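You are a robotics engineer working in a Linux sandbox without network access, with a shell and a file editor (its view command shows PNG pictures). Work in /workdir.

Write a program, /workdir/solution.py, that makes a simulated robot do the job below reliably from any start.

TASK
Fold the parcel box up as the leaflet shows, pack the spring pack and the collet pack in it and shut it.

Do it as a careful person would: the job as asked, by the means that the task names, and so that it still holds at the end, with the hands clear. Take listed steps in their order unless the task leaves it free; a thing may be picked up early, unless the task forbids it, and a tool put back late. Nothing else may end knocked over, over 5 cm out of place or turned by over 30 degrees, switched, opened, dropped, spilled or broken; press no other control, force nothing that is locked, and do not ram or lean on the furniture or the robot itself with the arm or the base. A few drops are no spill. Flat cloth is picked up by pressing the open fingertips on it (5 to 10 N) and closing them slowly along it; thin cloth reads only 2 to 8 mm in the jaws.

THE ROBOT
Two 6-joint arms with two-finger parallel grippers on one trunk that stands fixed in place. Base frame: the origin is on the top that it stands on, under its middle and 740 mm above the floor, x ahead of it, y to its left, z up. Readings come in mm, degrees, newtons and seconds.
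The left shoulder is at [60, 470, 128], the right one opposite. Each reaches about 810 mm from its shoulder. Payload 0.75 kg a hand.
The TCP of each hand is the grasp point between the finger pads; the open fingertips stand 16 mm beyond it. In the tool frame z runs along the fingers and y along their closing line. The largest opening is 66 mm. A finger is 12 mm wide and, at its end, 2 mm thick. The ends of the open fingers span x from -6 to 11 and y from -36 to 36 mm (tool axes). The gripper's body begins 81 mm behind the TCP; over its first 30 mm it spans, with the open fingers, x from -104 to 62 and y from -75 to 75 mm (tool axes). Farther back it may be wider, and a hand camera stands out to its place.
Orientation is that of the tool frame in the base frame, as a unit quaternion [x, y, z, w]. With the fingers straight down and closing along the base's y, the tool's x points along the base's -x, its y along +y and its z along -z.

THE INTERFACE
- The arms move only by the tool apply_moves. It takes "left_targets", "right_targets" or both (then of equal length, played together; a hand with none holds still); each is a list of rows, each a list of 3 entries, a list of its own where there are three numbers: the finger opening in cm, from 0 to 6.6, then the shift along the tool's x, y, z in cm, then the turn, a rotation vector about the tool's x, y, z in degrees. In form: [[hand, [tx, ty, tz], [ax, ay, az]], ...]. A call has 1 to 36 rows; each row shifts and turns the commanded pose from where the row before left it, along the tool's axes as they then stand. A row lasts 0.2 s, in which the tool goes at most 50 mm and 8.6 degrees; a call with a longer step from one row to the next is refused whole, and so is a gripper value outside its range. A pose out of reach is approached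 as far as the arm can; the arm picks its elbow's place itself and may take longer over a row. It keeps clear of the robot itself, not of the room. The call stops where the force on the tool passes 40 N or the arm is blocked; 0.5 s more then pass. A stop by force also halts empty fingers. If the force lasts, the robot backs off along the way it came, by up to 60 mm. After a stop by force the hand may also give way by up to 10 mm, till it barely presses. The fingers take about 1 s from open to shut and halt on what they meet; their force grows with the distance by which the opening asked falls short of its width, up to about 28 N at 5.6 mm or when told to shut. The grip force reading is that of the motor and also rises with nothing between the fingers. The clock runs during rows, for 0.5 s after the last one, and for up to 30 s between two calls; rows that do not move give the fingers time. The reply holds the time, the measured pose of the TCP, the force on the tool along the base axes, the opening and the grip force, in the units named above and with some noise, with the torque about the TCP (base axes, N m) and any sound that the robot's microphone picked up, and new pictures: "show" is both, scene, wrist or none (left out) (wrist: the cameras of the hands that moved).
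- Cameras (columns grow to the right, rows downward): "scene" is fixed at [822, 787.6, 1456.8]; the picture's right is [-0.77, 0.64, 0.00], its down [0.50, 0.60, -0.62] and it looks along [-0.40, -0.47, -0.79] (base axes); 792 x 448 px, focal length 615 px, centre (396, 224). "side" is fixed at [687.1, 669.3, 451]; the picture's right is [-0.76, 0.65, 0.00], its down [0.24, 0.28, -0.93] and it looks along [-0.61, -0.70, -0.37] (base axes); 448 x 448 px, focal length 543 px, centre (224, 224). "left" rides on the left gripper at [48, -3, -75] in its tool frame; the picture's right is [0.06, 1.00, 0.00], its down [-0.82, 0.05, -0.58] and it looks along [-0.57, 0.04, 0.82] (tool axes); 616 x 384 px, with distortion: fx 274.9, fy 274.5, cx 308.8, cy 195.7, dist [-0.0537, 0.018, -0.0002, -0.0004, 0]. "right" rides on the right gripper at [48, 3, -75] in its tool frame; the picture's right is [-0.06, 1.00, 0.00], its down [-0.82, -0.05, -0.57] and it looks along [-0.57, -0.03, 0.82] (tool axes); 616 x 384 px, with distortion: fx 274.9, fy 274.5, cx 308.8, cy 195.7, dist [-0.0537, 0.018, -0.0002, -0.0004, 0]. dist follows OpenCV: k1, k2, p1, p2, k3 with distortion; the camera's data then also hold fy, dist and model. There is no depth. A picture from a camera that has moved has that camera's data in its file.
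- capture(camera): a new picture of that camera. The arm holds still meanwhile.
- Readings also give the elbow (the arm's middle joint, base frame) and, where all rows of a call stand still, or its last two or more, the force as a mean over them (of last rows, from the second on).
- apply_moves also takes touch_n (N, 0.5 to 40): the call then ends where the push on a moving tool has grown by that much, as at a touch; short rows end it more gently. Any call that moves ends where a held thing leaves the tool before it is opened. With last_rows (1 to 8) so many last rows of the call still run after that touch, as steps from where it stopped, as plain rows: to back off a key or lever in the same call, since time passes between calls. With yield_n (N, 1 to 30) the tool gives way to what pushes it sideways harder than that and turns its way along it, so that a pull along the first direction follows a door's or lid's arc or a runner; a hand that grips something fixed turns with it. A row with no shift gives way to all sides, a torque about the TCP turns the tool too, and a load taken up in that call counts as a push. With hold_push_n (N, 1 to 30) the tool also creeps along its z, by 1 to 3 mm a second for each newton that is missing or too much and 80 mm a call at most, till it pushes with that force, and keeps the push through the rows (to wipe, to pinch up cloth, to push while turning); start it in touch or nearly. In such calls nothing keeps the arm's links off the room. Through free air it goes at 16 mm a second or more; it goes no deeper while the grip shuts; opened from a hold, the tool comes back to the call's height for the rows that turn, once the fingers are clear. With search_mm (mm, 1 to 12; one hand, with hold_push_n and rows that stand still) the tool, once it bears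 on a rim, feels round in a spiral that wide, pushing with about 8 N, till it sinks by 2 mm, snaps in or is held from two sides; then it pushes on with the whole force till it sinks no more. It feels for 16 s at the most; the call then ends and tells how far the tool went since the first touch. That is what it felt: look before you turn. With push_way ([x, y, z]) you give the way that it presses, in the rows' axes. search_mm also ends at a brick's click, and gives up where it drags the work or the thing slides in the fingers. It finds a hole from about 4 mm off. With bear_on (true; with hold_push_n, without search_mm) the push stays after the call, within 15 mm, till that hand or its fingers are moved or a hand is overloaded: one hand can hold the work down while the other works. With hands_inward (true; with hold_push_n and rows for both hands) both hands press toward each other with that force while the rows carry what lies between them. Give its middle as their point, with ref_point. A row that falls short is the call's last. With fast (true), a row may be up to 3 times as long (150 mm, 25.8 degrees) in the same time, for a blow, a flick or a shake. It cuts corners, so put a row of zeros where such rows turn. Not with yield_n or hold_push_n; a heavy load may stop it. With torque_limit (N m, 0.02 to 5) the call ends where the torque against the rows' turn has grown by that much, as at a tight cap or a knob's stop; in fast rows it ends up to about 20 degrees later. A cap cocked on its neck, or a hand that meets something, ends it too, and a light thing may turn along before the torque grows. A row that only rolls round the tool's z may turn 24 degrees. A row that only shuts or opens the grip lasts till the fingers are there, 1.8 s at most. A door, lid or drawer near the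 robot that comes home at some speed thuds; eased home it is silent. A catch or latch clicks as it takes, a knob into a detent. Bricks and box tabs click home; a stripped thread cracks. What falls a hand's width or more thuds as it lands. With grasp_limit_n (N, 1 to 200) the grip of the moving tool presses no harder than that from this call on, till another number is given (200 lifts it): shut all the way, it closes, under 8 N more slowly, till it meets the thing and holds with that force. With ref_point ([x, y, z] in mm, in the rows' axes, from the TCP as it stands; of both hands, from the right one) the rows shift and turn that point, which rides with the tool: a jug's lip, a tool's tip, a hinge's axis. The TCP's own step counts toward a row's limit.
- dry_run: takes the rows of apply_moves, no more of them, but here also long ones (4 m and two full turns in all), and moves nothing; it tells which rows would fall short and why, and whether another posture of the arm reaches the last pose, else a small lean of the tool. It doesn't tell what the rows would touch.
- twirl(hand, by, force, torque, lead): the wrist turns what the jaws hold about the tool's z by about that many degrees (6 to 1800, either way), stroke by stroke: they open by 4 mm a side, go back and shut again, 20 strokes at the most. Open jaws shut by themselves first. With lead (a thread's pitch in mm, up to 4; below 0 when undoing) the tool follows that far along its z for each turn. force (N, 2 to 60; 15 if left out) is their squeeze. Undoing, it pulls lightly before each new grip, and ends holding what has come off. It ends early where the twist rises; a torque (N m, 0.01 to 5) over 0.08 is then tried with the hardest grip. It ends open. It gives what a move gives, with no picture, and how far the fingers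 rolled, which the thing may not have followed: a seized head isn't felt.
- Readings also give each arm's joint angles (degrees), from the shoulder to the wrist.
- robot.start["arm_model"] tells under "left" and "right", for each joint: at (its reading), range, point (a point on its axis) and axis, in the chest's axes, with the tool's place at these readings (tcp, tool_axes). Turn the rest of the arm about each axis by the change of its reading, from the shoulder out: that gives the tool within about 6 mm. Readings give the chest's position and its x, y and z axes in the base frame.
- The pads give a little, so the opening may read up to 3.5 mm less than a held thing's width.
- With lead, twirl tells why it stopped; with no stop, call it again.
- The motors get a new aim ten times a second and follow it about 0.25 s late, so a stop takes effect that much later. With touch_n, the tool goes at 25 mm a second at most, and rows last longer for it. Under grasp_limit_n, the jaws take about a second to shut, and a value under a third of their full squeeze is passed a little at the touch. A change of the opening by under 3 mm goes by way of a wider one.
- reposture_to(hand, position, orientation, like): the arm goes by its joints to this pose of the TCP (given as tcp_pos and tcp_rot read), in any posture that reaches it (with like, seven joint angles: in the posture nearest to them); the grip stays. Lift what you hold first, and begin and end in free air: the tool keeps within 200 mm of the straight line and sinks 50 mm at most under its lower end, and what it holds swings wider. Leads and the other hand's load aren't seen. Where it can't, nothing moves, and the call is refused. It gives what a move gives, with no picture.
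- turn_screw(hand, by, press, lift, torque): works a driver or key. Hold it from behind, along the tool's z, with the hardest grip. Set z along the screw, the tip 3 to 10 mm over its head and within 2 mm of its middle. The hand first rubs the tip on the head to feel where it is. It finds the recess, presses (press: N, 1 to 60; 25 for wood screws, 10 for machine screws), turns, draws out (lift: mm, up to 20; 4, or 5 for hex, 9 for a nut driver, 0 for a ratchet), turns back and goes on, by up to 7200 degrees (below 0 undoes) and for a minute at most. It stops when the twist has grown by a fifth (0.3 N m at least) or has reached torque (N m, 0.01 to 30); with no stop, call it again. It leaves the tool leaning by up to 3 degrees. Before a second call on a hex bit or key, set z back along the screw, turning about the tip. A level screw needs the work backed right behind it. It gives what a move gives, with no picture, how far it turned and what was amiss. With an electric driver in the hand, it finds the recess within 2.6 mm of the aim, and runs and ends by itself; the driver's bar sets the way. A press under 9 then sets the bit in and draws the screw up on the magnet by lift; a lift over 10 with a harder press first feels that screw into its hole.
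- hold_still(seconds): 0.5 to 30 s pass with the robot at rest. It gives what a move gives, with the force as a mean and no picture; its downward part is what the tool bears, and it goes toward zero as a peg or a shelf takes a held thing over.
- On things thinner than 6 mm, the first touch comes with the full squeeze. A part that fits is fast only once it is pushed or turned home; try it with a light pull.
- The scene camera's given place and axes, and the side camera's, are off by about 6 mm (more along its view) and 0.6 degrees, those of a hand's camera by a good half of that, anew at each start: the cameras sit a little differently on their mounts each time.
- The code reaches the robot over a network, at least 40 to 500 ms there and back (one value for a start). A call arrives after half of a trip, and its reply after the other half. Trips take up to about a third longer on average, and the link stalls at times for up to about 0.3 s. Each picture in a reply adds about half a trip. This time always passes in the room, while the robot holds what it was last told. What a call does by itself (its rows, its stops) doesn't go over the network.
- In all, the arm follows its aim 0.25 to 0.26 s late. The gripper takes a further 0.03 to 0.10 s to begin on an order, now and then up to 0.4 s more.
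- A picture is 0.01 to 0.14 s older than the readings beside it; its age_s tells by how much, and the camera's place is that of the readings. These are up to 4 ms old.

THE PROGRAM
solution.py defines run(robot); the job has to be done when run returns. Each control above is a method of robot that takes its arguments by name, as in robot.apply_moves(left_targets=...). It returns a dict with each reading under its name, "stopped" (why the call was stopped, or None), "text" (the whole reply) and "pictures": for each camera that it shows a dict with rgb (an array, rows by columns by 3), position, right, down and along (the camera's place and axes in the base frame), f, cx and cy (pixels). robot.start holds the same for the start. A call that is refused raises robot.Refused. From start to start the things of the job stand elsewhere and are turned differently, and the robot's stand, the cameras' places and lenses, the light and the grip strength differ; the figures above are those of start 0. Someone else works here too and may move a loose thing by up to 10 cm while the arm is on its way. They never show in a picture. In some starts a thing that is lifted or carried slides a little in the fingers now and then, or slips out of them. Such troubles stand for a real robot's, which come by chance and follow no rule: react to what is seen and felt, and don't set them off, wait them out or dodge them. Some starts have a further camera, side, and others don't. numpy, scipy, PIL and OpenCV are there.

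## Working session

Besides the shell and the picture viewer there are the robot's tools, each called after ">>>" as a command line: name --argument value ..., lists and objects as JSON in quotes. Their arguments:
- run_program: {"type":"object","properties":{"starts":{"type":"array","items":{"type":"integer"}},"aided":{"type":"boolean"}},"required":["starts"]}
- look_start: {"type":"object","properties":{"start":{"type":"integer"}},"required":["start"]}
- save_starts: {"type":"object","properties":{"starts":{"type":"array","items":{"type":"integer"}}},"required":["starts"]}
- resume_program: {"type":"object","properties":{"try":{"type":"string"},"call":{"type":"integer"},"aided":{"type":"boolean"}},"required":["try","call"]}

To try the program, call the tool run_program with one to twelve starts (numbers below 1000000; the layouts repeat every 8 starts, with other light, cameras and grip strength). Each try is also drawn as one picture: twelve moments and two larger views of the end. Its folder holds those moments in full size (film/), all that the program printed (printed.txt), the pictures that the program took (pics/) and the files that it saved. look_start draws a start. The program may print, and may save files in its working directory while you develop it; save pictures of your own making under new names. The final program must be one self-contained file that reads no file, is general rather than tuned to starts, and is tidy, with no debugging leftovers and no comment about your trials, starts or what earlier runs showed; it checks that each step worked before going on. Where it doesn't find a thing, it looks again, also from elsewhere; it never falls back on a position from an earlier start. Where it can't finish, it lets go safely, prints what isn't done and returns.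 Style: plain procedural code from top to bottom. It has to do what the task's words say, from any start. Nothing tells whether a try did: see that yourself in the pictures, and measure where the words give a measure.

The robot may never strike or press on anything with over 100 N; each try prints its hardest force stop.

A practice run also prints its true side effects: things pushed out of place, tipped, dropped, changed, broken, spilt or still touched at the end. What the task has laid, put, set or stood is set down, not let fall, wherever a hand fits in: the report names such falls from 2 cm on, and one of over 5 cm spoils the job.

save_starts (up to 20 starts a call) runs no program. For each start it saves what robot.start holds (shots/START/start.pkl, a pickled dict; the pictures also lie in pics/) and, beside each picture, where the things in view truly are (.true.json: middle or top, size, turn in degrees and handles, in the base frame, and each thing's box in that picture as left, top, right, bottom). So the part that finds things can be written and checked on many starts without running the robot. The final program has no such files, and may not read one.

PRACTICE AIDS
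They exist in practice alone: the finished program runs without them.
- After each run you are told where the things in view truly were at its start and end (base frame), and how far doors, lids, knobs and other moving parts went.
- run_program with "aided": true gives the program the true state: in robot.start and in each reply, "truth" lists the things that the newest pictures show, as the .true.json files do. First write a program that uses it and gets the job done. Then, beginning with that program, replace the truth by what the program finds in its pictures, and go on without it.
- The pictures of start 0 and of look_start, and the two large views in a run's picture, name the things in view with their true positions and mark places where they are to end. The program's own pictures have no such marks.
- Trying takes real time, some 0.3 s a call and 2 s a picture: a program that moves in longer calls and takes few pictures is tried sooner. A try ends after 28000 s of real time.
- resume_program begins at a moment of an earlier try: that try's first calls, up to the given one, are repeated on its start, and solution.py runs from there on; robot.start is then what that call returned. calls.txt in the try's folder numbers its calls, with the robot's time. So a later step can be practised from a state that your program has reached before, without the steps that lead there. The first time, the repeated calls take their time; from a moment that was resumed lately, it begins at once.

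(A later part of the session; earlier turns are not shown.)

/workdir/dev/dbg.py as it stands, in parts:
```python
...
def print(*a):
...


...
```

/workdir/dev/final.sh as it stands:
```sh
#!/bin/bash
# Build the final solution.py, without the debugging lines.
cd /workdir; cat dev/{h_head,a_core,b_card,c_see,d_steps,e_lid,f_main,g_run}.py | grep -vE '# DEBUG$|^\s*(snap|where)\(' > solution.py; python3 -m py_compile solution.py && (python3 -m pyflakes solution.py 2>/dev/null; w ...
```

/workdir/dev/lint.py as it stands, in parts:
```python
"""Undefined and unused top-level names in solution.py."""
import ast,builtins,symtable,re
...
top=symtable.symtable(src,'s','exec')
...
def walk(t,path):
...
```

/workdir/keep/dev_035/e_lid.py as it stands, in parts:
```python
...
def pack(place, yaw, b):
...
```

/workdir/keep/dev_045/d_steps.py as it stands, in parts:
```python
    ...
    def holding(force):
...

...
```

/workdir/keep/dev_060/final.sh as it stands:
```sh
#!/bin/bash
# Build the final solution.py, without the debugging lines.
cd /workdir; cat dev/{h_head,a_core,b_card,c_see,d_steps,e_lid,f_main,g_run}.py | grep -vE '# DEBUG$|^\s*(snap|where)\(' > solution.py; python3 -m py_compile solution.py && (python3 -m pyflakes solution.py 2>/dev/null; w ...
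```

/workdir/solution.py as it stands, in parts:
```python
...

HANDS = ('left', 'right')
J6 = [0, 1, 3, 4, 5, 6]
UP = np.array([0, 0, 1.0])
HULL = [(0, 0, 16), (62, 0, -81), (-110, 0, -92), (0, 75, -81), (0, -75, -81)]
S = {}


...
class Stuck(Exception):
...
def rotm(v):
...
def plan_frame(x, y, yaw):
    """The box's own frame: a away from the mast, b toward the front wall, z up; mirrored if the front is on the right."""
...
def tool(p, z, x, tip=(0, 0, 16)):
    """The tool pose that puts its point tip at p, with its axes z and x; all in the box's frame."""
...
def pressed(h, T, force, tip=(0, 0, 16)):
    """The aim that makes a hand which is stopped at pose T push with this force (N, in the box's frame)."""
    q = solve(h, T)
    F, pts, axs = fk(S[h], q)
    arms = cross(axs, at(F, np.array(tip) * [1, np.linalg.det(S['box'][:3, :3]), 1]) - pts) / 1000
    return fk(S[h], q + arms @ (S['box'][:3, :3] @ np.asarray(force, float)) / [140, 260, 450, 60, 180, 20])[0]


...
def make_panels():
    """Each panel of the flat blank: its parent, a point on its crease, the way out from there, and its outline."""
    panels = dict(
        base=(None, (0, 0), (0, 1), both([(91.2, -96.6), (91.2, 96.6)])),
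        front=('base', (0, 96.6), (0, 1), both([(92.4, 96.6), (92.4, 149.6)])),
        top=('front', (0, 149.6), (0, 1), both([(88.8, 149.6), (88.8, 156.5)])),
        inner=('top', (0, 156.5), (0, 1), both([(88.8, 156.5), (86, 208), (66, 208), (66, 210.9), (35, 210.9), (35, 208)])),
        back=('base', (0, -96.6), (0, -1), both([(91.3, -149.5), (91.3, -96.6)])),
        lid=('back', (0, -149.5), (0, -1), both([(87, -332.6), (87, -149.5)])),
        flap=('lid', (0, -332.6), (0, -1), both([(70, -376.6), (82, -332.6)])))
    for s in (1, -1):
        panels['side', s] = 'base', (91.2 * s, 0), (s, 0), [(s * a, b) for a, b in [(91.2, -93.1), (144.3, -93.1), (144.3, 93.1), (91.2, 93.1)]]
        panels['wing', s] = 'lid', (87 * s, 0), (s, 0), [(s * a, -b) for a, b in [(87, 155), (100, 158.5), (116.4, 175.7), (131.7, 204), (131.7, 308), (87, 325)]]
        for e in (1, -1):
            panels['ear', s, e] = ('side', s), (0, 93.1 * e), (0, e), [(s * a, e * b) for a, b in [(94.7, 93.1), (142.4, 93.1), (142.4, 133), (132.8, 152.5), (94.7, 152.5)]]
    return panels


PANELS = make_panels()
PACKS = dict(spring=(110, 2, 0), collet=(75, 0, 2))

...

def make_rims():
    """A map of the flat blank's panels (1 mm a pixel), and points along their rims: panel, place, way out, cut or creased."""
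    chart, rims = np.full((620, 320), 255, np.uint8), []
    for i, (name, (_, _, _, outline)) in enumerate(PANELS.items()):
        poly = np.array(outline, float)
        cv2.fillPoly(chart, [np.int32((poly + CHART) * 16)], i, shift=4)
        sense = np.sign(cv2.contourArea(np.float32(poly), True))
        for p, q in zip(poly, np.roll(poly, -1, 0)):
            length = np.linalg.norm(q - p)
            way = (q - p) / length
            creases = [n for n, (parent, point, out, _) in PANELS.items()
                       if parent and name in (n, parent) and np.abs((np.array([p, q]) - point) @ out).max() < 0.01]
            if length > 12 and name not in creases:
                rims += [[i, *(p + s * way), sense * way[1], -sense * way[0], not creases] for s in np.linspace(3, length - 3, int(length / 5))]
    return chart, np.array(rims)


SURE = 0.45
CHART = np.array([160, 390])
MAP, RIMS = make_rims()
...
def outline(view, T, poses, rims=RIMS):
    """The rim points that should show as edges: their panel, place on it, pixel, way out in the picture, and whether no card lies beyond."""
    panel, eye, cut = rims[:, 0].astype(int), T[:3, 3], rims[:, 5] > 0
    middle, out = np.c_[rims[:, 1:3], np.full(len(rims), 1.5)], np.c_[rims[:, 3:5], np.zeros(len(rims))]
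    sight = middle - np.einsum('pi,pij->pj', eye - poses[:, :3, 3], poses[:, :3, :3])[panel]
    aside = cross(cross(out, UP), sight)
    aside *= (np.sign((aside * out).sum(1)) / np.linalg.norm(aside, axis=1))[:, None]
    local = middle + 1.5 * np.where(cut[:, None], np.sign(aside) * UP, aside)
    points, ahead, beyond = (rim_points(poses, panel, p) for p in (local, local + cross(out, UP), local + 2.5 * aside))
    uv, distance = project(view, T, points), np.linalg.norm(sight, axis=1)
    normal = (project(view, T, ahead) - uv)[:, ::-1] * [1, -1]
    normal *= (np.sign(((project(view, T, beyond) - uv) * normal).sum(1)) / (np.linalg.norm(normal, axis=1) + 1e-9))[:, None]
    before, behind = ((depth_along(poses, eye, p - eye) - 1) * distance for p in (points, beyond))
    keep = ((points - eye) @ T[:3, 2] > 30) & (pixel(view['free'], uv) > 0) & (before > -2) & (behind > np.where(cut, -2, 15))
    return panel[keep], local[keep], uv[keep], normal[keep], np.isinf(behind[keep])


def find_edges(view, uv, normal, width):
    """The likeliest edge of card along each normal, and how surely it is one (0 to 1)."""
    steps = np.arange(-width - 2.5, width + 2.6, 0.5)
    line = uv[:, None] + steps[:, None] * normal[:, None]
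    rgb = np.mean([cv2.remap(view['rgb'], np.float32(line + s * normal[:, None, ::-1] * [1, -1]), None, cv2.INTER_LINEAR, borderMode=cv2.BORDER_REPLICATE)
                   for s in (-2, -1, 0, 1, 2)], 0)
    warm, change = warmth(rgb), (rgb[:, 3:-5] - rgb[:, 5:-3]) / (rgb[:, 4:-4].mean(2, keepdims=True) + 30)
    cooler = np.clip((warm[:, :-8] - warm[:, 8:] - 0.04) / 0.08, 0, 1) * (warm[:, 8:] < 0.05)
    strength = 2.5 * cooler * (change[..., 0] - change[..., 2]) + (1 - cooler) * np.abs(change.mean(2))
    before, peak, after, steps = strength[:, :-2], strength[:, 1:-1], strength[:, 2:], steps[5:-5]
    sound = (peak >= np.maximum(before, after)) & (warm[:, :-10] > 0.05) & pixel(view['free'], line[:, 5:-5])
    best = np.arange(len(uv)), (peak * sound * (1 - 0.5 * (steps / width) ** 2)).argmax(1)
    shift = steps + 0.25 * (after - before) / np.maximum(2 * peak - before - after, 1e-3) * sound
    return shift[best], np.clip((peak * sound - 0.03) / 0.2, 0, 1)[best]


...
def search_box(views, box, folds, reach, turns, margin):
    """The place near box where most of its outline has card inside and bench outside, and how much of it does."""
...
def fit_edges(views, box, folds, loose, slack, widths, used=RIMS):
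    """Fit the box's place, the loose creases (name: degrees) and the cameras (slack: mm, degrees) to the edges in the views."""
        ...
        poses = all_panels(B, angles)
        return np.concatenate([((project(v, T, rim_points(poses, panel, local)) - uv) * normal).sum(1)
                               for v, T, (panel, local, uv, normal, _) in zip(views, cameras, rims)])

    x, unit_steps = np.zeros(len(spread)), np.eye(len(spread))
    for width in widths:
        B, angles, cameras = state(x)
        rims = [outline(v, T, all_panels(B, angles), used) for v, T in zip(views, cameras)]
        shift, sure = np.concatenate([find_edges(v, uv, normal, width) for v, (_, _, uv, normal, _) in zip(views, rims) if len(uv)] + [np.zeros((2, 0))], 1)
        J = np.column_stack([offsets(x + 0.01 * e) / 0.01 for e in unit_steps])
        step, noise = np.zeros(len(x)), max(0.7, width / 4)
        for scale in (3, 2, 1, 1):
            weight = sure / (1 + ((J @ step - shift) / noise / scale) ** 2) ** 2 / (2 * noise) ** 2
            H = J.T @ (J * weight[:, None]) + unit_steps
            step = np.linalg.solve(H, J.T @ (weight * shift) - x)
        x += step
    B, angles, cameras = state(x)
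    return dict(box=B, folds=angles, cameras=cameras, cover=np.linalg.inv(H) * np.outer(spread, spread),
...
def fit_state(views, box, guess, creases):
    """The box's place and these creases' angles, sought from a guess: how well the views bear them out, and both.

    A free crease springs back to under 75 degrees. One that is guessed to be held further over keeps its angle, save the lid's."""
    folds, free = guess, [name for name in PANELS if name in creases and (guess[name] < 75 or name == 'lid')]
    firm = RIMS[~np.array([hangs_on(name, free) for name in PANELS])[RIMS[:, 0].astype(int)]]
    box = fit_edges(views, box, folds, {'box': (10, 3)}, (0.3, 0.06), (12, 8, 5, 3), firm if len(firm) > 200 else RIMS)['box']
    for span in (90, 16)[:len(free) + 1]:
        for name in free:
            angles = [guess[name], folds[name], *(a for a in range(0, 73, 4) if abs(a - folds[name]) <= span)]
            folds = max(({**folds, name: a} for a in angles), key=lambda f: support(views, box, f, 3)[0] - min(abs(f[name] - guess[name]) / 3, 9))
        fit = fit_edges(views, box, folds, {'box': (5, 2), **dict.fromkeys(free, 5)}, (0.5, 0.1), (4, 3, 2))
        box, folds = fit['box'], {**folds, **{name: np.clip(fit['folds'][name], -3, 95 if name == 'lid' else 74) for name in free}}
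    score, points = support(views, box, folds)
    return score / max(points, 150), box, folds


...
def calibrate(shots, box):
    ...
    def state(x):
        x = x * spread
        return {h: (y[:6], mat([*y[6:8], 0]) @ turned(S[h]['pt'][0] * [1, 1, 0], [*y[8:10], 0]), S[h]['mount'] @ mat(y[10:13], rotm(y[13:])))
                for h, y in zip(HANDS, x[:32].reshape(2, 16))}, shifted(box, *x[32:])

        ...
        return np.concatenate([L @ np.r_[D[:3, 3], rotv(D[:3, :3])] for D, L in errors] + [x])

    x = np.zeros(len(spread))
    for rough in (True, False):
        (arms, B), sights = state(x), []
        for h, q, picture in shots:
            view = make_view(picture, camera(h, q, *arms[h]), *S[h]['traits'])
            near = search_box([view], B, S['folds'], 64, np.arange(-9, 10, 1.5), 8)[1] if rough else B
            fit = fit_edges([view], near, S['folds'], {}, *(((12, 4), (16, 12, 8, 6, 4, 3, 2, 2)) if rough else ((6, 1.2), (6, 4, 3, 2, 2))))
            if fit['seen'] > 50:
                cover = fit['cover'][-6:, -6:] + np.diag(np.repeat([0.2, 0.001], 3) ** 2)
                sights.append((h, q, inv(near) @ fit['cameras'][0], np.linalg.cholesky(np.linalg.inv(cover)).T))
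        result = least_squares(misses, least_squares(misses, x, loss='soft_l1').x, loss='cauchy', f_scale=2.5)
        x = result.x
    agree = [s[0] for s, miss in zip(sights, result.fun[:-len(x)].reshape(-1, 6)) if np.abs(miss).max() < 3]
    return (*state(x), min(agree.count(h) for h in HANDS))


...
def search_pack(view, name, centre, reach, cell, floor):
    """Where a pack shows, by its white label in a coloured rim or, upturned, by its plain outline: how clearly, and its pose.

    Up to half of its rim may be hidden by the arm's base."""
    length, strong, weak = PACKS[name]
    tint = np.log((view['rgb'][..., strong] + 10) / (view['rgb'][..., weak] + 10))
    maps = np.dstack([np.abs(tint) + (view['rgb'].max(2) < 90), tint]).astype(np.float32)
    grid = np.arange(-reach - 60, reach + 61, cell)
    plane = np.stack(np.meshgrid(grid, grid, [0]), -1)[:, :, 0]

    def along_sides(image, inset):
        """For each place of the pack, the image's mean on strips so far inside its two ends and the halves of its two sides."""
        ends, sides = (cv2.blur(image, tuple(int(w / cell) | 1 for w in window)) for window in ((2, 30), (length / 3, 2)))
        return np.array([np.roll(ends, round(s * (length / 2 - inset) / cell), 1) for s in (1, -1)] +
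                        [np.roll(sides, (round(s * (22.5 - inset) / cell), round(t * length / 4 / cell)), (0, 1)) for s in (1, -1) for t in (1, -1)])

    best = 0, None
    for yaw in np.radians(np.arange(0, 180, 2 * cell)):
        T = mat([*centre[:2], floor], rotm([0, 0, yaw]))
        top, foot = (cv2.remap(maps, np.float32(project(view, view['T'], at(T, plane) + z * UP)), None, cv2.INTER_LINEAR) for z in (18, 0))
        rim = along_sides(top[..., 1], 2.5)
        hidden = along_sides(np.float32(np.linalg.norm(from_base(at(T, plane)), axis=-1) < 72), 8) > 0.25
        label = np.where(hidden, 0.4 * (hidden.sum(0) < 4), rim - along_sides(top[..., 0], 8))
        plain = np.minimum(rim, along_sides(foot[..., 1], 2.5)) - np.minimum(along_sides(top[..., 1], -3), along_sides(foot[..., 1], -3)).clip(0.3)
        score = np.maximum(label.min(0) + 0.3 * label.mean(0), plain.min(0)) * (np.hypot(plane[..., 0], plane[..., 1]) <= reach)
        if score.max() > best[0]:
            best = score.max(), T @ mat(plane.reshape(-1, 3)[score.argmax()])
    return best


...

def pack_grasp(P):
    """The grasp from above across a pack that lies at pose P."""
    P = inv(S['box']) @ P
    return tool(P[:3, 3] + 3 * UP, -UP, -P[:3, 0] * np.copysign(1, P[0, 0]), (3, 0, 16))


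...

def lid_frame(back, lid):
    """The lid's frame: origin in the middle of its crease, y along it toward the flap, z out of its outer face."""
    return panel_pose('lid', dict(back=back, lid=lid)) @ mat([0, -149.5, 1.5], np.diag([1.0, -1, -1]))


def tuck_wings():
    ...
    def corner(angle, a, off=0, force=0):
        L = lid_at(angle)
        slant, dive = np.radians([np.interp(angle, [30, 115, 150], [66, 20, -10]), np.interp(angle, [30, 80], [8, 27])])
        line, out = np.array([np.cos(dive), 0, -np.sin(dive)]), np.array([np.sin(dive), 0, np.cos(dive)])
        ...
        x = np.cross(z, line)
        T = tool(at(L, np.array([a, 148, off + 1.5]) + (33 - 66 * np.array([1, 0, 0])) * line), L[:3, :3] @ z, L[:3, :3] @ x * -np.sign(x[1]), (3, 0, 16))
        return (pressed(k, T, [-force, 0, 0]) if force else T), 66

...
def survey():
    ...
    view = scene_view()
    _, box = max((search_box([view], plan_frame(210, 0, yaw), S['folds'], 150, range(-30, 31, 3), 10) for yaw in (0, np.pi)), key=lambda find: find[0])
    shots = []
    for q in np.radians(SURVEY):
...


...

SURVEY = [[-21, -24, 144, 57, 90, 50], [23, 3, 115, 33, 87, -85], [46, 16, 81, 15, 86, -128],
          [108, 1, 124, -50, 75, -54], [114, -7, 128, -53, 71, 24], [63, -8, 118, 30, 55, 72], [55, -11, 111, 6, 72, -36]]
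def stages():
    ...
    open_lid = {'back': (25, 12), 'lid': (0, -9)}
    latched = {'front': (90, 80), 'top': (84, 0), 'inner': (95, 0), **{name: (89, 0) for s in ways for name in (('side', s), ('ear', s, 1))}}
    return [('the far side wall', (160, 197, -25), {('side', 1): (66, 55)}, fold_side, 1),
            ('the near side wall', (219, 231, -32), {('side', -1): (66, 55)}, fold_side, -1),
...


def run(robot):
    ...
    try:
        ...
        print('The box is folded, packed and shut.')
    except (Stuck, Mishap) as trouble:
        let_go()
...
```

```bash
cd /workdir; cp solution.py /tmp/before.py; python3 - <<'P'
import re
F={n:open(f'dev/{n}.py').read() for n in 'h_head a_core b_card c_see d_steps e_lid f_main g_run dbg mock'.split()}
def rep(old,new):
    hits=[n for n in F if old in F[n]]
    assert len(hits)==1 and F[hits[0]].count(old)==1,(old,hits)
    F[hits[0]]=F[hits[0]].replace(old,new)
for n in F: F[n]=re.sub(r'(?<![\w.])gap\(', 'apart(', F[n])
docs=dict(
 mat='The pose with this place and rotation.',
 at='These points, carried by the pose T.',
 frame='The rotation with this z axis and an x axis as near to x as may be.',
 blend='The pose a fraction s of the way from A to B.',
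 apart='How far two poses are apart, in mm and in degrees.',
 fk="The tool's pose, and each joint's place and axis, at these joint angles.",
 ik='Joint angles near q for a pose, and by how much they miss it.',
 read_q="An arm's joint angles, refined by the reading of its tool's pose.",
 true_pose="Where a hand truly is, with the errors of its joints' readings taken out.",
 goal='Where a hand was last sent.',
 begin="Set up the arms' models from the robot's first readings.",
 resync="Take a hand's present place as its aim, as the robot does after a stop.",
 note="Take in a reply of the robot's.",
 row_to="The row that brings a hand's commanded pose to this aim.",
 both='An outline made of this half and its mirror image.',
 pixel="The image's values at these pixels.",
 warmth='How much redder than blue a colour is: above 0 for card, below 0 for the bench.',
 project='The pixels at which a camera at pose T shows these points.',
 hangs_on='Whether a panel moves with any of these creases.',
 correct_arm="Build the errors that were found into an arm's model.",
 holding_pose='The pose in which a hand holds the card down at (a, b), leaning toward its shoulder.',
 hold_down='Lower the fingertips to pose T and press down there.',
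 check_grip="Make sure that a hand's opening fits what it should be holding.",
 flap_grasp='The grasp over the free edge of a panel, reaching to r from its crease.',
 side_grasp='The grasp on a standing side wall, slanted toward the lid hand.',
 fold_ear='Pinch an ear from above and bend it far inward, while the other hand holds the blank down.',
 raise_front='Get a fingertip under the front wall and push it up past upright.',
 front_pinch='The grasp from above across the double front wall.',
 crease_wing="Pinch one of the lid's wings and bend it over.",
 crease_flap="Pinch the lid's flap and bend it over.",
 over_pack="The pose and opening from which the front hand's camera looks down on a pack.",
 attempt='Run a step; if it goes wrong, let go and say so.')
for name,doc in docs.items():
    hits=[n for n in F if n not in('dbg','mock') and re.search(rf'^def {name}\(',F[n],re.M)]
    assert len(hits)==1,name
    F[hits[0]]=re.sub(rf'^(def {name}\(.*\):\n)',lambda m:m[1]+f'    """{doc}"""\n',F[hits[0]],flags=re.M)
rep("""        panels['side', s] = 'base', (91.2 * s, 0), (s, 0), [(s * a, b) for a, b in [(91.2, -93.1), (144.3, -93.1), (144.3, 93.1), (91.2, 93.1)]]
        panels['wing', s] = 'lid', (87 * s, 0), (s, 0), [(s * a, -b) for a, b in [(87, 155), (100, 158.5), (116.4, 175.7), (131.7, 204), (131.7, 308), (87, 325)]]
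""","""        panels['side', s] = 'base', (91.2 * s, 0), (s, 0), [(s * a, b) for a, b in side]
        panels['wing', s] = 'lid', (87 * s, 0), (s, 0), [(s * a, -b) for a, b in wing]
""")
rep("[(s * a, e * b) for a, b in [(94.7, 93.1), (142.4, 93.1), (142.4, 133), (132.8, 152.5), (94.7, 152.5)]]","[(s * a, e * b) for a, b in ear]")
rep("""    for s in (1, -1):
        panels['side', s]""","""    side = [(91.2, -93.1), (144.3, -93.1), (144.3, 93.1), (91.2, 93.1)]
    wing = [(87, 155), (100, 158.5), (116.4, 175.7), (131.7, 204), (131.7, 308), (87, 325)]
    ear = [(94.7, 93.1), (142.4, 93.1), (142.4, 133), (132.8, 152.5), (94.7, 152.5)]
    for s in (1, -1):
        panels['side', s]""")
rep("not creases] for s in np.linspace(3, length - 3, int(length / 5))]","not creases]\n                         for s in np.linspace(3, length - 3, int(length / 5))]")
rep("their panel, place on it, pixel, way out in the picture, and whether no card lies beyond.","panel, place on it, pixel, way out in the picture, and whether no card lies beyond.")
rep("""None, cv2.INTER_LINEAR, borderMode=cv2.BORDER_REPLICATE)
                   for s in (-2, -1, 0, 1, 2)], 0)""","""None, cv2.INTER_LINEAR,
                             borderMode=cv2.BORDER_REPLICATE) for s in (-2, -1, 0, 1, 2)], 0)""")
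rep("""        shift, sure = np.concatenate([find_edges(v, uv, normal, width) for v, (_, _, uv, normal, _) in zip(views, rims) if len(uv)] + [np.zeros((2, 0))], 1)
""","""        edges = [find_edges(v, uv, normal, width) for v, (_, _, uv, normal, _) in zip(views, rims) if len(uv)]
        shift, sure = np.concatenate(edges + [np.zeros((2, 0))], 1)
""")
rep("for a in angles), key=lambda f:","for a in angles),\n                        key=lambda f:")
rep("[*y[8:10], 0]), S[h]['mount'] @ mat(y[10:13], rotm(y[13:])))","[*y[8:10], 0]),\n                    S[h]['mount'] @ mat(y[10:13], rotm(y[13:])))")
rep("""            fit = fit_edges([view], near, S['folds'], {}, *(((12, 4), (16, 12, 8, 6, 4, 3, 2, 2)) if rough else ((6, 1.2), (6, 4, 3, 2, 2))))
""","""            slack, widths = ((12, 4), (16, 12, 8, 6, 4, 3, 2, 2)) if rough else ((6, 1.2), (6, 4, 3, 2, 2))
            fit = fit_edges([view], near, S['folds'], {}, slack, widths)
""")
rep("(0, 1)) for s in (1, -1) for t in (1, -1)])","(0, 1))\n                         for s in (1, -1) for t in (1, -1)])")
rep("""        plain = np.minimum(rim, along_sides(foot[..., 1], 2.5)) - np.minimum(along_sides(top[..., 1], -3), along_sides(foot[..., 1], -3)).clip(0.3)
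""","""        around = np.minimum(along_sides(top[..., 1], -3), along_sides(foot[..., 1], -3))
        plain = np.minimum(rim, along_sides(foot[..., 1], 2.5)) - around.clip(0.3)
""")
rep("""        T = tool(at(L, np.array([a, 148, off + 1.5]) + (33 - 66 * np.array([1, 0, 0])) * line), L[:3, :3] @ z, L[:3, :3] @ x * -np.sign(x[1]), (3, 0, 16))
""","""        middle = np.array([a, 148, off + 1.5]) + line * [-33, 33, 33]
        T = tool(at(L, middle), L[:3, :3] @ z, L[:3, :3] @ x * -np.sign(x[1]), (3, 0, 16))
""")
rep("""    _, box = max((search_box([view], plan_frame(210, 0, yaw), S['folds'], 150, range(-30, 31, 3), 10) for yaw in (0, np.pi)), key=lambda find: find[0])
""","""    finds = [search_box([view], plan_frame(210, 0, yaw), S['folds'], 150, range(-30, 31, 3), 10) for yaw in (0, np.pi)]
    _, box = max(finds, key=lambda find: find[0])
""")
rep("'inner': (95, 0), **{name: (89, 0)","'inner': (95, 0),\n               **{name: (89, 0)")
rep("""HANDS = ('left', 'right')
J6 = [0, 1, 3, 4, 5, 6]
UP = np.array([0, 0, 1.0])
HULL = [(0, 0, 16), (62, 0, -81), (-110, 0, -92), (0, 75, -81), (0, -75, -81)]
""","""HANDS = ('left', 'right')
J6 = [0, 1, 3, 4, 5, 6]  # the joints that move, out of the seven that are read
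UP = np.array([0, 0, 1.0])
HULL = [(0, 0, 16), (62, 0, -81), (-110, 0, -92), (0, 75, -81), (0, -75, -81)]  # the gripper's outmost points
STIFFNESS = [140, 260, 450, 60, 180, 20]  # of the joints, in N m per radian
""")
rep("np.asarray(force, float)) / [140, 260, 450, 60, 180, 20])[0]","np.asarray(force, float)) / STIFFNESS)[0]")
rep("PACKS = dict(spring=(110, 2, 0), collet=(75, 0, 2))","PACKS = dict(spring=(110, 2, 0), collet=(75, 0, 2))  # length, strongest and weakest colour channel; each is 45 wide and 18 high")
rep("SURE = 0.45\nCHART = np.array([160, 390])","SURE = 0.45  # the support from which a fit of the box needs no further search\nCHART = np.array([160, 390])  # the box's middle on the map")
rep("SURVEY = [[-21","# Joint angles from which the hands' cameras survey the flat blank.\nSURVEY = [[-21")
def banner(fn,title): rep(f"\n\ndef {fn}(",f"\n\n# ---- {title} ----\n\ndef {fn}(")
banner('unit','Poses'); banner('fk','The arms'); banner('both','The blank'); banner('make_rims','Seeing'); banner('toward','Folding the box')
banner('pack_grasp','Packing'); banner('lid_frame','Shutting the lid'); banner('glance','The job')
rep("    except (Stuck, Mishap) as trouble:","    except (Stuck, Mishap, np.linalg.LinAlgError) as trouble:")
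for n in F: open(f'dev/{n}.py','w').write(F[n])
P
dev/final.sh; python3 dev/lint.py | grep -v "unused local"; python3 - <<'P'
import ast,difflib,re
def norm(f):
    t=ast.parse(re.sub(r'(?<![\w.])gap\(', 'apart(',open(f).read()))
    for n in ast.walk(t):
        if isinstance(n,ast.FunctionDef) and ast.get_docstring(n): n.body=n.body[1:]
    return ast.unparse(t).split('\n')
for l in difflib.unified_diff(norm('/tmp/before.py'),norm('solution.py'),n=0,lineterm=''):
    if l[0] in '+-': print(l[:150])
P
sed -n 72,106p dev/mock.py
```

```text
1474 solution.py
unused top set()
longest line 139
--- 
+++ 
+STIFFNESS = [140, 260, 450, 60, 180, 20]
-    return fk(S[h], q + arms @ (S['box'][:3, :3] @ np.asarray(force, float)) / [140, 260, 450, 60, 180, 20])[0]
+    return fk(S[h], q + arms @ (S['box'][:3, :3] @ np.asarray(force, float)) / STIFFNESS)[0]
+    side = [(91.2, -93.1), (144.3, -93.1), (144.3, 93.1), (91.2, 93.1)]
+    wing = [(87, 155), (100, 158.5), (116.4, 175.7), (131.7, 204), (131.7, 308), (87, 325)]
+    ear = [(94.7, 93.1), (142.4, 93.1), (142.4, 133), (132.8, 152.5), (94.7, 152.5)]
-        panels['side', s] = ('base', (91.2 * s, 0), (s, 0), [(s * a, b) for a, b in [(91.2, -93.1), (144.3, -93.1), (144.3, 93.1), (91.2, 93.1)]])
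-        panels['wing', s] = ('lid', (87 * s, 0), (s, 0), [(s * a, -b) for a, b in [(87, 155), (100, 158.5), (116.4, 175.7), (131.7, 204), (131.7, 308
+        panels['side', s] = ('base', (91.2 * s, 0), (s, 0), [(s * a, b) for a, b in side])
+        panels['wing', s] = ('lid', (87 * s, 0), (s, 0), [(s * a, -b) for a, b in wing])
-            panels['ear', s, e] = (('side', s), (0, 93.1 * e), (0, e), [(s * a, e * b) for a, b in [(94.7, 93.1), (142.4, 93.1), (142.4, 133), (132.8
+            panels['ear', s, e] = (('side', s), (0, 93.1 * e), (0, e), [(s * a, e * b) for a, b in ear])
-        shift, sure = np.concatenate([find_edges(v, uv, normal, width) for v, (_, _, uv, normal, _) in zip(views, rims) if len(uv)] + [np.zeros((2, 0
+        edges = [find_edges(v, uv, normal, width) for v, (_, _, uv, normal, _) in zip(views, rims) if len(uv)]
+        shift, sure = np.concatenate(edges + [np.zeros((2, 0))], 1)
-            fit = fit_edges([view], near, S['folds'], {}, *(((12, 4), (16, 12, 8, 6, 4, 3, 2, 2)) if rough else ((6, 1.2), (6, 4, 3, 2, 2))))
+            slack, widths = ((12, 4), (16, 12, 8, 6, 4, 3, 2, 2)) if rough else ((6, 1.2), (6, 4, 3, 2, 2))
+            fit = fit_edges([view], near, S['folds'], {}, slack, widths)
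-        plain = np.minimum(rim, along_sides(foot[..., 1], 2.5)) - np.minimum(along_sides(top[..., 1], -3), along_sides(foot[..., 1], -3)).clip(0.3)
+        around = np.minimum(along_sides(top[..., 1], -3), along_sides(foot[..., 1], -3))
+        plain = np.minimum(rim, along_sides(foot[..., 1], 2.5)) - around.clip(0.3)
-        T = tool(at(L, np.array([a, 148, off + 1.5]) + (33 - 66 * np.array([1, 0, 0])) * line), L[:3, :3] @ z, L[:3, :3] @ x * -np.sign(x[1]), (3, 0,
+        middle = np.array([a, 148, off + 1.5]) + line * [-33, 33, 33]
+        T = tool(at(L, middle), L[:3, :3] @ z, L[:3, :3] @ x * -np.sign(x[1]), (3, 0, 16))
-    _, box = max((search_box([view], plan_frame(210, 0, yaw), S['folds'], 150, range(-30, 31, 3), 10) for yaw in (0, np.pi)), key=lambda find: find[0
+    finds = [search_box([view], plan_frame(210, 0, yaw), S['folds'], 150, range(-30, 31, 3), 10) for yaw in (0, np.pi)]
+    _, box = max(finds, key=lambda find: find[0])
-    except (Stuck, Mishap) as trouble:
+    except (Stuck, Mishap, np.linalg.LinAlgError) as trouble:
    return True
M.play=play; M.pressed=lambda h,T,*a,**k:T; M.dump=lambda:None; M.DBG['mock']=True
PK={0:((79,306,-155),(217,252,161)),1:((13,286,165),(231,302,-177)),2:((42,240,-176),(198,307,-153)),3:((67,313,-155),(200,322,-144)),4:((49,296,148),(267,272,178)),5:((4,331,149),(189,345,-164)),6:((-2,275,139),(223,327,151)),7:((270,-292,-15),(34,-340,22))}
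def survey():
    S=M.S; S['box']=R.box; S['F'],S['K']=M.HANDS if R.box[1,1]>0 else M.HANDS[::-1]
    for h in M.HANDS: S[h]['goal']=S[h]['q']=np.radians(M.SURVEY[-1])
    return True
NOW={}
def pack_at(name):
    x,y,a=(eval(os.environ['PACKS']) if 'PACKS' in os.environ else PK[int(sys.argv[1])%8])[name!='spring']
    return NOW.setdefault(name,M.mat([x,y,0],M.rotm([0,0,np.radians(a)])))
def find_pack(name):
    M.go_to_rest()
    if os.environ.get('SEEK'):
        for x in (130,0): M.hover(F=M.over_pack(M.mat([x,270*M.S['box'][1,1],0]),190))
    P=pack_at(name); M.hover(F=M.over_pack(P,115)); return P,None
_dp,_cp=M.draw_pack,M.carry_pack
def draw_pack(P,shift):
    _dp(P,shift); print('draw',P[:2,3],shift); P[:3,3]+=shift
def carry_pack(name,P):
    NOW[name]=_cp(name,P); return NOW[name]
M.draw_pack=draw_pack; M.carry_pack=carry_pack; M.see_pack=lambda v,name,*a:pack_at(name); M.glance=lambda h:[None]
M.survey=survey; M.look=lambda g,*a:(M.go_to_rest(),M.S.update(folds=dict(g[0]),clicks=2)); M.check_grip=lambda *a:None; M.find_pack=find_pack
for h in M.HANDS: R.r[h+'_grip_width']=46
_st=M.stages
if os.environ.get('FROM'):
    _sec=M.secure; _n=[0]
    def sec(*a):
        _n[0]+=1; M.play=play if _n[0]>int(os.environ['FROM']) else quick; _sec(*a)
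    def quick(tracks,**o):
        for h,t in tracks.items():
            if t: M.S[h]['goal'],M.S[h]['grip']=t[-1]; M.S[h]['q']=t[-1][0]
    M.secure=sec
exec(os.environ.get('PATCH',''))
M.run(R); print('calls',R.n,'time',round(R.t))
```

```bash
cd /workdir; cp solution.py keep/final_063.py; rm -rf keep/dev_063; cp -r dev keep/dev_063
```

```text
(no output)
```

>>> run_program --starts '[58,59,60,61,62,63,64,65,66,67,68,69]'

```text
start 58: the program ran to its end; ended at 1011 s after 379 calls; force stops 0; side effects: none; picture: runs/063_start58/film.png
truly, at the start (base frame, mm): parcel box middle [190.0, -6.0, 2.0], turned 177.0 degrees; spring pack middle [42.0, 240.0, 9.0], turned -176.0 degrees; parcel box inside top [190.0, -8.0, 3.0], turned 177.0 degrees; collet pack middle [198.0, 307.0, 9.0], turned -153.0 degrees; parcel box left side middle [308.0, -13.0, 2.0], turned to 0.0 degrees (shut 90.0, open 0.0); parcel box left front ear middle [315.0, 110.0, 2.0], turned to -0.0 degrees (shut 90.0, open 0.0); parcel box left back ear middle [301.0, -135.0, 2.0], turned to 0.0 degrees (shut 90.0, open 0.0); parcel box front wall middle [197.0, 117.0, 2.0], turned to -0.0 degrees (shut 90.0, open 0.0); parcel box wall top middle [199.0, 147.0, 2.0], turned to -0.0 degrees (shut 90.0, open 0.0); parcel box back wall middle [183.0, -129.0, 2.0], turned to -0.0 degrees (shut 90.0, open 0.0); parcel box inner wall middle [201.0, 176.0, 2.0], turned to -0.0 degrees (shut 90.0, open 0.0); parcel box right side middle [72.0, 1.0, 2.0], turned to 0.0 degrees (shut 90.0, open 0.0); parcel box right front ear middle [79.0, 123.0, 2.0], turned to -0.0 degrees (shut 90.0, open 0.0); parcel box right back ear middle [65.0, -121.0, 2.0], turned to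 0.0 degrees (shut 90.0, open 0.0); parcel box left lid wing middle [284.0, -257.0, 2.0], turned to 0.0 degrees (shut 90.0, open 0.0); parcel box lid middle [176.0, -247.0, 2.0], turned to 0.0 degrees (shut 90.0, open 0.0)
truly, at the end (base frame, mm): parcel box middle [280.0, 145.0, 2.0], turned -164.0 degrees; spring pack middle [292.0, 112.0, 12.0], turned -164.0 degrees; parcel box inside top [280.0, 143.0, 3.0], turned -164.0 degrees; collet pack middle [273.0, 177.0, 12.0], turned -165.0 degrees; parcel box lid flap middle [356.0, -120.0, 165.0], turned to 62.0 degrees (shut 90.0, open 0.0); parcel box lid middle [339.0, -61.0, 82.0], turned to 22.3 degrees (shut 90.0, open 0.0); parcel box right lid wing middle [244.0, -77.0, 99.0], turned to 65.3 degrees (shut 90.0, open 0.0); parcel box left lid wing middle [432.0, -25.0, 97.0], turned to 54.4 degrees (shut 90.0, open 0.0); parcel box wall top middle [254.0, 235.0, 55.0], turned to 85.0 degrees (shut 90.0, open 0.0); parcel box left front ear middle [315.0, 252.0, 29.0], turned to 89.6 degrees (shut 90.0, open 0.0); parcel box front wall middle [253.0, 238.0, 28.0], turned to 89.5 degrees (shut 90.0, open 0.0); parcel box inner wall middle [255.0, 231.0, 29.0], turned to 94.2 degrees (shut 90.0, open 0.0); parcel box left side middle [368.0, 170.0, 28.0], turned to 88.8 degrees (shut 90.0, open 0.0); parcel box right back ear middle [246.0, 33.0, 29.0], turned to 79.9 degrees (shut 90.0, open 0.0); parcel box right front ear middle [194.0, 217.0, 29.0], turned to 89.6 degrees (shut 90.0, open 0.0); parcel box left back ear middle [368.0, 68.0, 29.0], turned to 79.9 degrees (shut 90.0, open 0.0)
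truly, parts that move: parcel box left side turns from 90 (shut) to 0 (open) degrees: 0 at the start, 0 to 91.5 on the way, 88.8 at the end; parcel box left front ear turns from 90 (shut) to 0 (open) degrees: -0 at the start, -1.2 to 139.9 on the way, 89.6 at the end; parcel box left back ear turns from 90 (shut) to 0 (open) degrees: 0 at the start, -1.3 to 140.5 on the way, 79.9 at the end; parcel box front wall turns from 90 (shut) to 0 (open) degrees: -0 at the start, -0 to 97.2 on the way, 89.5 at the end; parcel box wall top turns from 90 (shut) to 0 (open) degrees: -0 at the start, -0.5 to 97.9 on the way, 85 at the end; parcel box back wall turns from 90 (shut) to 0 (open) degrees: -0 at the start, -0.9 to 90.5 on the way, 20.4 at the end; parcel box inner wall turns from 90 (shut) to 0 (open) degrees: -0 at the start, -0 to 100.1 on the way, 94.2 at the end; parcel box right side turns from 90 (shut) to 0 (open) degrees: 0 at the start, 0 to 91.5 on the way, 88.9 at the end
Trouble with packing the spring pack: the spring pack has moved.
Giving up, as the box cannot be made out. Not done: tucking the wings in, shutting the lid.

start 59: the program ran to its end; ended at 1131 s after 396 calls; force stops 0; side effects: none; picture: runs/063_start59/film.png
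truly, at the start (base frame, mm): parcel box middle [211.0, -2.0, 2.0], turned 173.0 degrees; spring pack middle [67.0, 313.0, 9.0], turned -155.0 degrees; parcel box inside top [210.0, -4.0, 3.0], turned 173.0 degrees; collet pack middle [200.0, 322.0, 9.0], turned -144.0 degrees; parcel box left lid wing middle [287.0, -258.0, 2.0], turned to 0.0 degrees (shut 90.0, open 0.0); parcel box lid flap middle [166.0, -354.0, 2.0], turned to 0.0 degrees (shut 90.0, open 0.0); parcel box lid middle [180.0, -241.0, 2.0], turned to 0.0 degrees (shut 90.0, open 0.0); parcel box left back ear middle [312.0, -138.0, 2.0], turned to 0.0 degrees (shut 90.0, open 0.0); parcel box inner wall middle [234.0, 179.0, 2.0], turned to -0.0 degrees (shut 90.0, open 0.0); parcel box wall top middle [230.0, 150.0, 2.0], turned to -0.0 degrees (shut 90.0, open 0.0); parcel box front wall middle [226.0, 120.0, 2.0], turned to -0.0 degrees (shut 90.0, open 0.0); parcel box back wall middle [195.0, -124.0, 2.0], turned to -0.0 degrees (shut 90.0, open 0.0); parcel box right lid wing middle [73.0, -231.0, 2.0], turned to 0.0 degrees (shut 90.0, open 0.0)
truly, at the end (base frame, mm): parcel box middle [239.0, 71.0, 2.0], turned -176.0 degrees; spring pack middle [244.0, 36.0, 12.0], turned -177.0 degrees; parcel box inside top [239.0, 69.0, 3.0], turned -176.0 degrees; collet pack middle [238.0, 102.0, 12.0], turned -177.0 degrees; parcel box wall top middle [232.0, 164.0, 55.0], turned to 83.8 degrees (shut 90.0, open 0.0); parcel box front wall middle [232.0, 167.0, 28.0], turned to 89.5 degrees (shut 90.0, open 0.0); parcel box inner wall middle [232.0, 160.0, 29.0], turned to 95.4 degrees (shut 90.0, open 0.0); parcel box lid flap middle [233.0, 157.0, 29.0], turned to 89.6 degrees (shut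 90.0, open 0.0); parcel box left front ear middle [294.0, 169.0, 28.0], turned to 89.6 degrees (shut 90.0, open 0.0); parcel box back wall middle [246.0, -25.0, 28.0], turned to 90.4 degrees (shut 90.0, open 0.0); parcel box left back ear middle [308.0, -18.0, 28.0], turned to 90.0 degrees (shut 90.0, open 0.0); parcel box right front ear middle [170.0, 159.0, 28.0], turned to 89.6 degrees (shut 90.0, open 0.0); parcel box right back ear middle [184.0, -27.0, 28.0], turned to 90.0 degrees (shut 90.0, open 0.0); parcel box lid middle [239.0, 66.0, 53.0], turned to 90.7 degrees (shut 90.0, open 0.0); parcel box left lid wing middle [327.0, 76.0, 32.0], turned to 88.0 degrees (shut 90.0, open 0.0); parcel box left side middle [331.0, 78.0, 28.0], turned to 89.3 degrees (shut 90.0, open 0.0)
truly, parts that move: parcel box left lid wing turns from 90 (shut) to 0 (open) degrees: 0 at the start, -0.2 to 107.9 on the way, 88 at the end; parcel box lid flap turns from 90 (shut) to 0 (open) degrees: 0 at the start, -10.9 to 132.1 on the way, 89.6 at the end; parcel box lid turns from 90 (shut) to 0 (open) degrees: 0 at the start, -1.7 to 90.7 on the way, 90.7 at the end; parcel box left back ear turns from 90 (shut) to 0 (open) degrees: 0 at the start, -1 to 140.2 on the way, 90 at the end; parcel box inner wall turns from 90 (shut) to 0 (open) degrees: -0 at the start, -0 to 110.3 on the way, 95.4 at the end; parcel box wall top turns from 90 (shut) to 0 (open) degrees: -0 at the start, -0.4 to 97.2 on the way, 83.8 at the end; parcel box front wall turns from 90 (shut) to 0 (open) degrees: -0 at the start, -0.1 to 95 on the way, 89.5 at the end; parcel box back wall turns from 90 (shut) to 0 (open) degrees: -0 at the start, -0.5 to 90.5 on the way, 90.4 at the end
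Trouble with sliding the box: stopped in row 25 (left hand): the arm was blocked; the commanded pose is now the measured one.
While letting go: the right hand cannot reach its place.
The box is folded, packed and shut.

start 60: the program ran to its end; ended at 1003 s after 378 calls; force stops 0; side effects: none; picture: runs/063_start60/film.png
truly, at the start (base frame, mm): parcel box middle [203.0, -36.0, 2.0], turned -164.0 degrees; spring pack middle [49.0, 296.0, 9.0], turned 148.0 degrees; parcel box inside top [203.0, -37.0, 3.0], turned -164.0 degrees; collet pack middle [267.0, 272.0, 9.0], turned 178.0 degrees; parcel box lid flap middle [302.0, -376.0, 2.0], turned to 0.0 degrees (shut 90.0, open 0.0); parcel box left lid wing middle [375.0, -241.0, 2.0], turned to 0.0 degrees (shut 90.0, open 0.0); parcel box lid middle [270.0, -267.0, 2.0], turned to -0.0 degrees (shut 90.0, open 0.0); parcel box right lid wing middle [168.0, -301.0, 2.0], turned to 0.0 degrees (shut 90.0, open 0.0); parcel box left front ear middle [282.0, 115.0, 2.0], turned to -0.0 degrees (shut 90.0, open 0.0); parcel box inner wall middle [152.0, 140.0, 2.0], turned to -0.0 degrees (shut 90.0, open 0.0); parcel box left back ear middle [350.0, -120.0, 2.0], turned to 0.0 degrees (shut 90.0, open 0.0); parcel box back wall middle [237.0, -154.0, 2.0], turned to -0.0 degrees (shut 90.0, open 0.0); parcel box wall top middle [160.0, 111.0, 2.0], turned to -0.0 degrees (shut 90.0, open 0.0); parcel box front wall middle [169.0, 83.0, 2.0], turned to -0.0 degrees (shut 90.0, open 0.0); parcel box right back ear middle [124.0, -186.0, 2.0], turned to 0.0 degrees (shut 90.0, open 0.0)
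truly, at the end (base frame, mm): parcel box middle [232.0, 75.0, 2.0], turned -176.0 degrees; spring pack middle [235.0, 41.0, 12.0], turned -177.0 degrees; parcel box inside top [232.0, 74.0, 3.0], turned -176.0 degrees; collet pack middle [231.0, 108.0, 12.0], turned -177.0 degrees; parcel box wall top middle [225.0, 168.0, 55.0], turned to 84.1 degrees (shut 90.0, open 0.0); parcel box front wall middle [225.0, 172.0, 28.0], turned to 89.5 degrees (shut 90.0, open 0.0); parcel box inner wall middle [225.0, 165.0, 29.0], turned to 95.1 degrees (shut 90.0, open 0.0); parcel box left front ear middle [287.0, 173.0, 28.0], turned to 89.6 degrees (shut 90.0, open 0.0); parcel box back wall middle [239.0, -21.0, 28.0], turned to 90.4 degrees (shut 90.0, open 0.0); parcel box lid flap middle [225.0, 161.0, 26.0], turned to 88.7 degrees (shut 90.0, open 0.0); parcel box left back ear middle [301.0, -13.0, 28.0], turned to 90.0 degrees (shut 90.0, open 0.0); parcel box right front ear middle [163.0, 164.0, 28.0], turned to 89.6 degrees (shut 90.0, open 0.0); parcel box right back ear middle [177.0, -22.0, 28.0], turned to 90.0 degrees (shut 90.0, open 0.0); parcel box lid middle [232.0, 71.0, 51.0], turned to 91.6 degrees (shut 90.0, open 0.0); parcel box left lid wing middle [319.0, 80.0, 30.0], turned to 88.0 degrees (shut 90.0, open 0.0); parcel box left side middle [323.0, 82.0, 28.0], turned to 89.4 degrees (shut 90.0, open 0.0)
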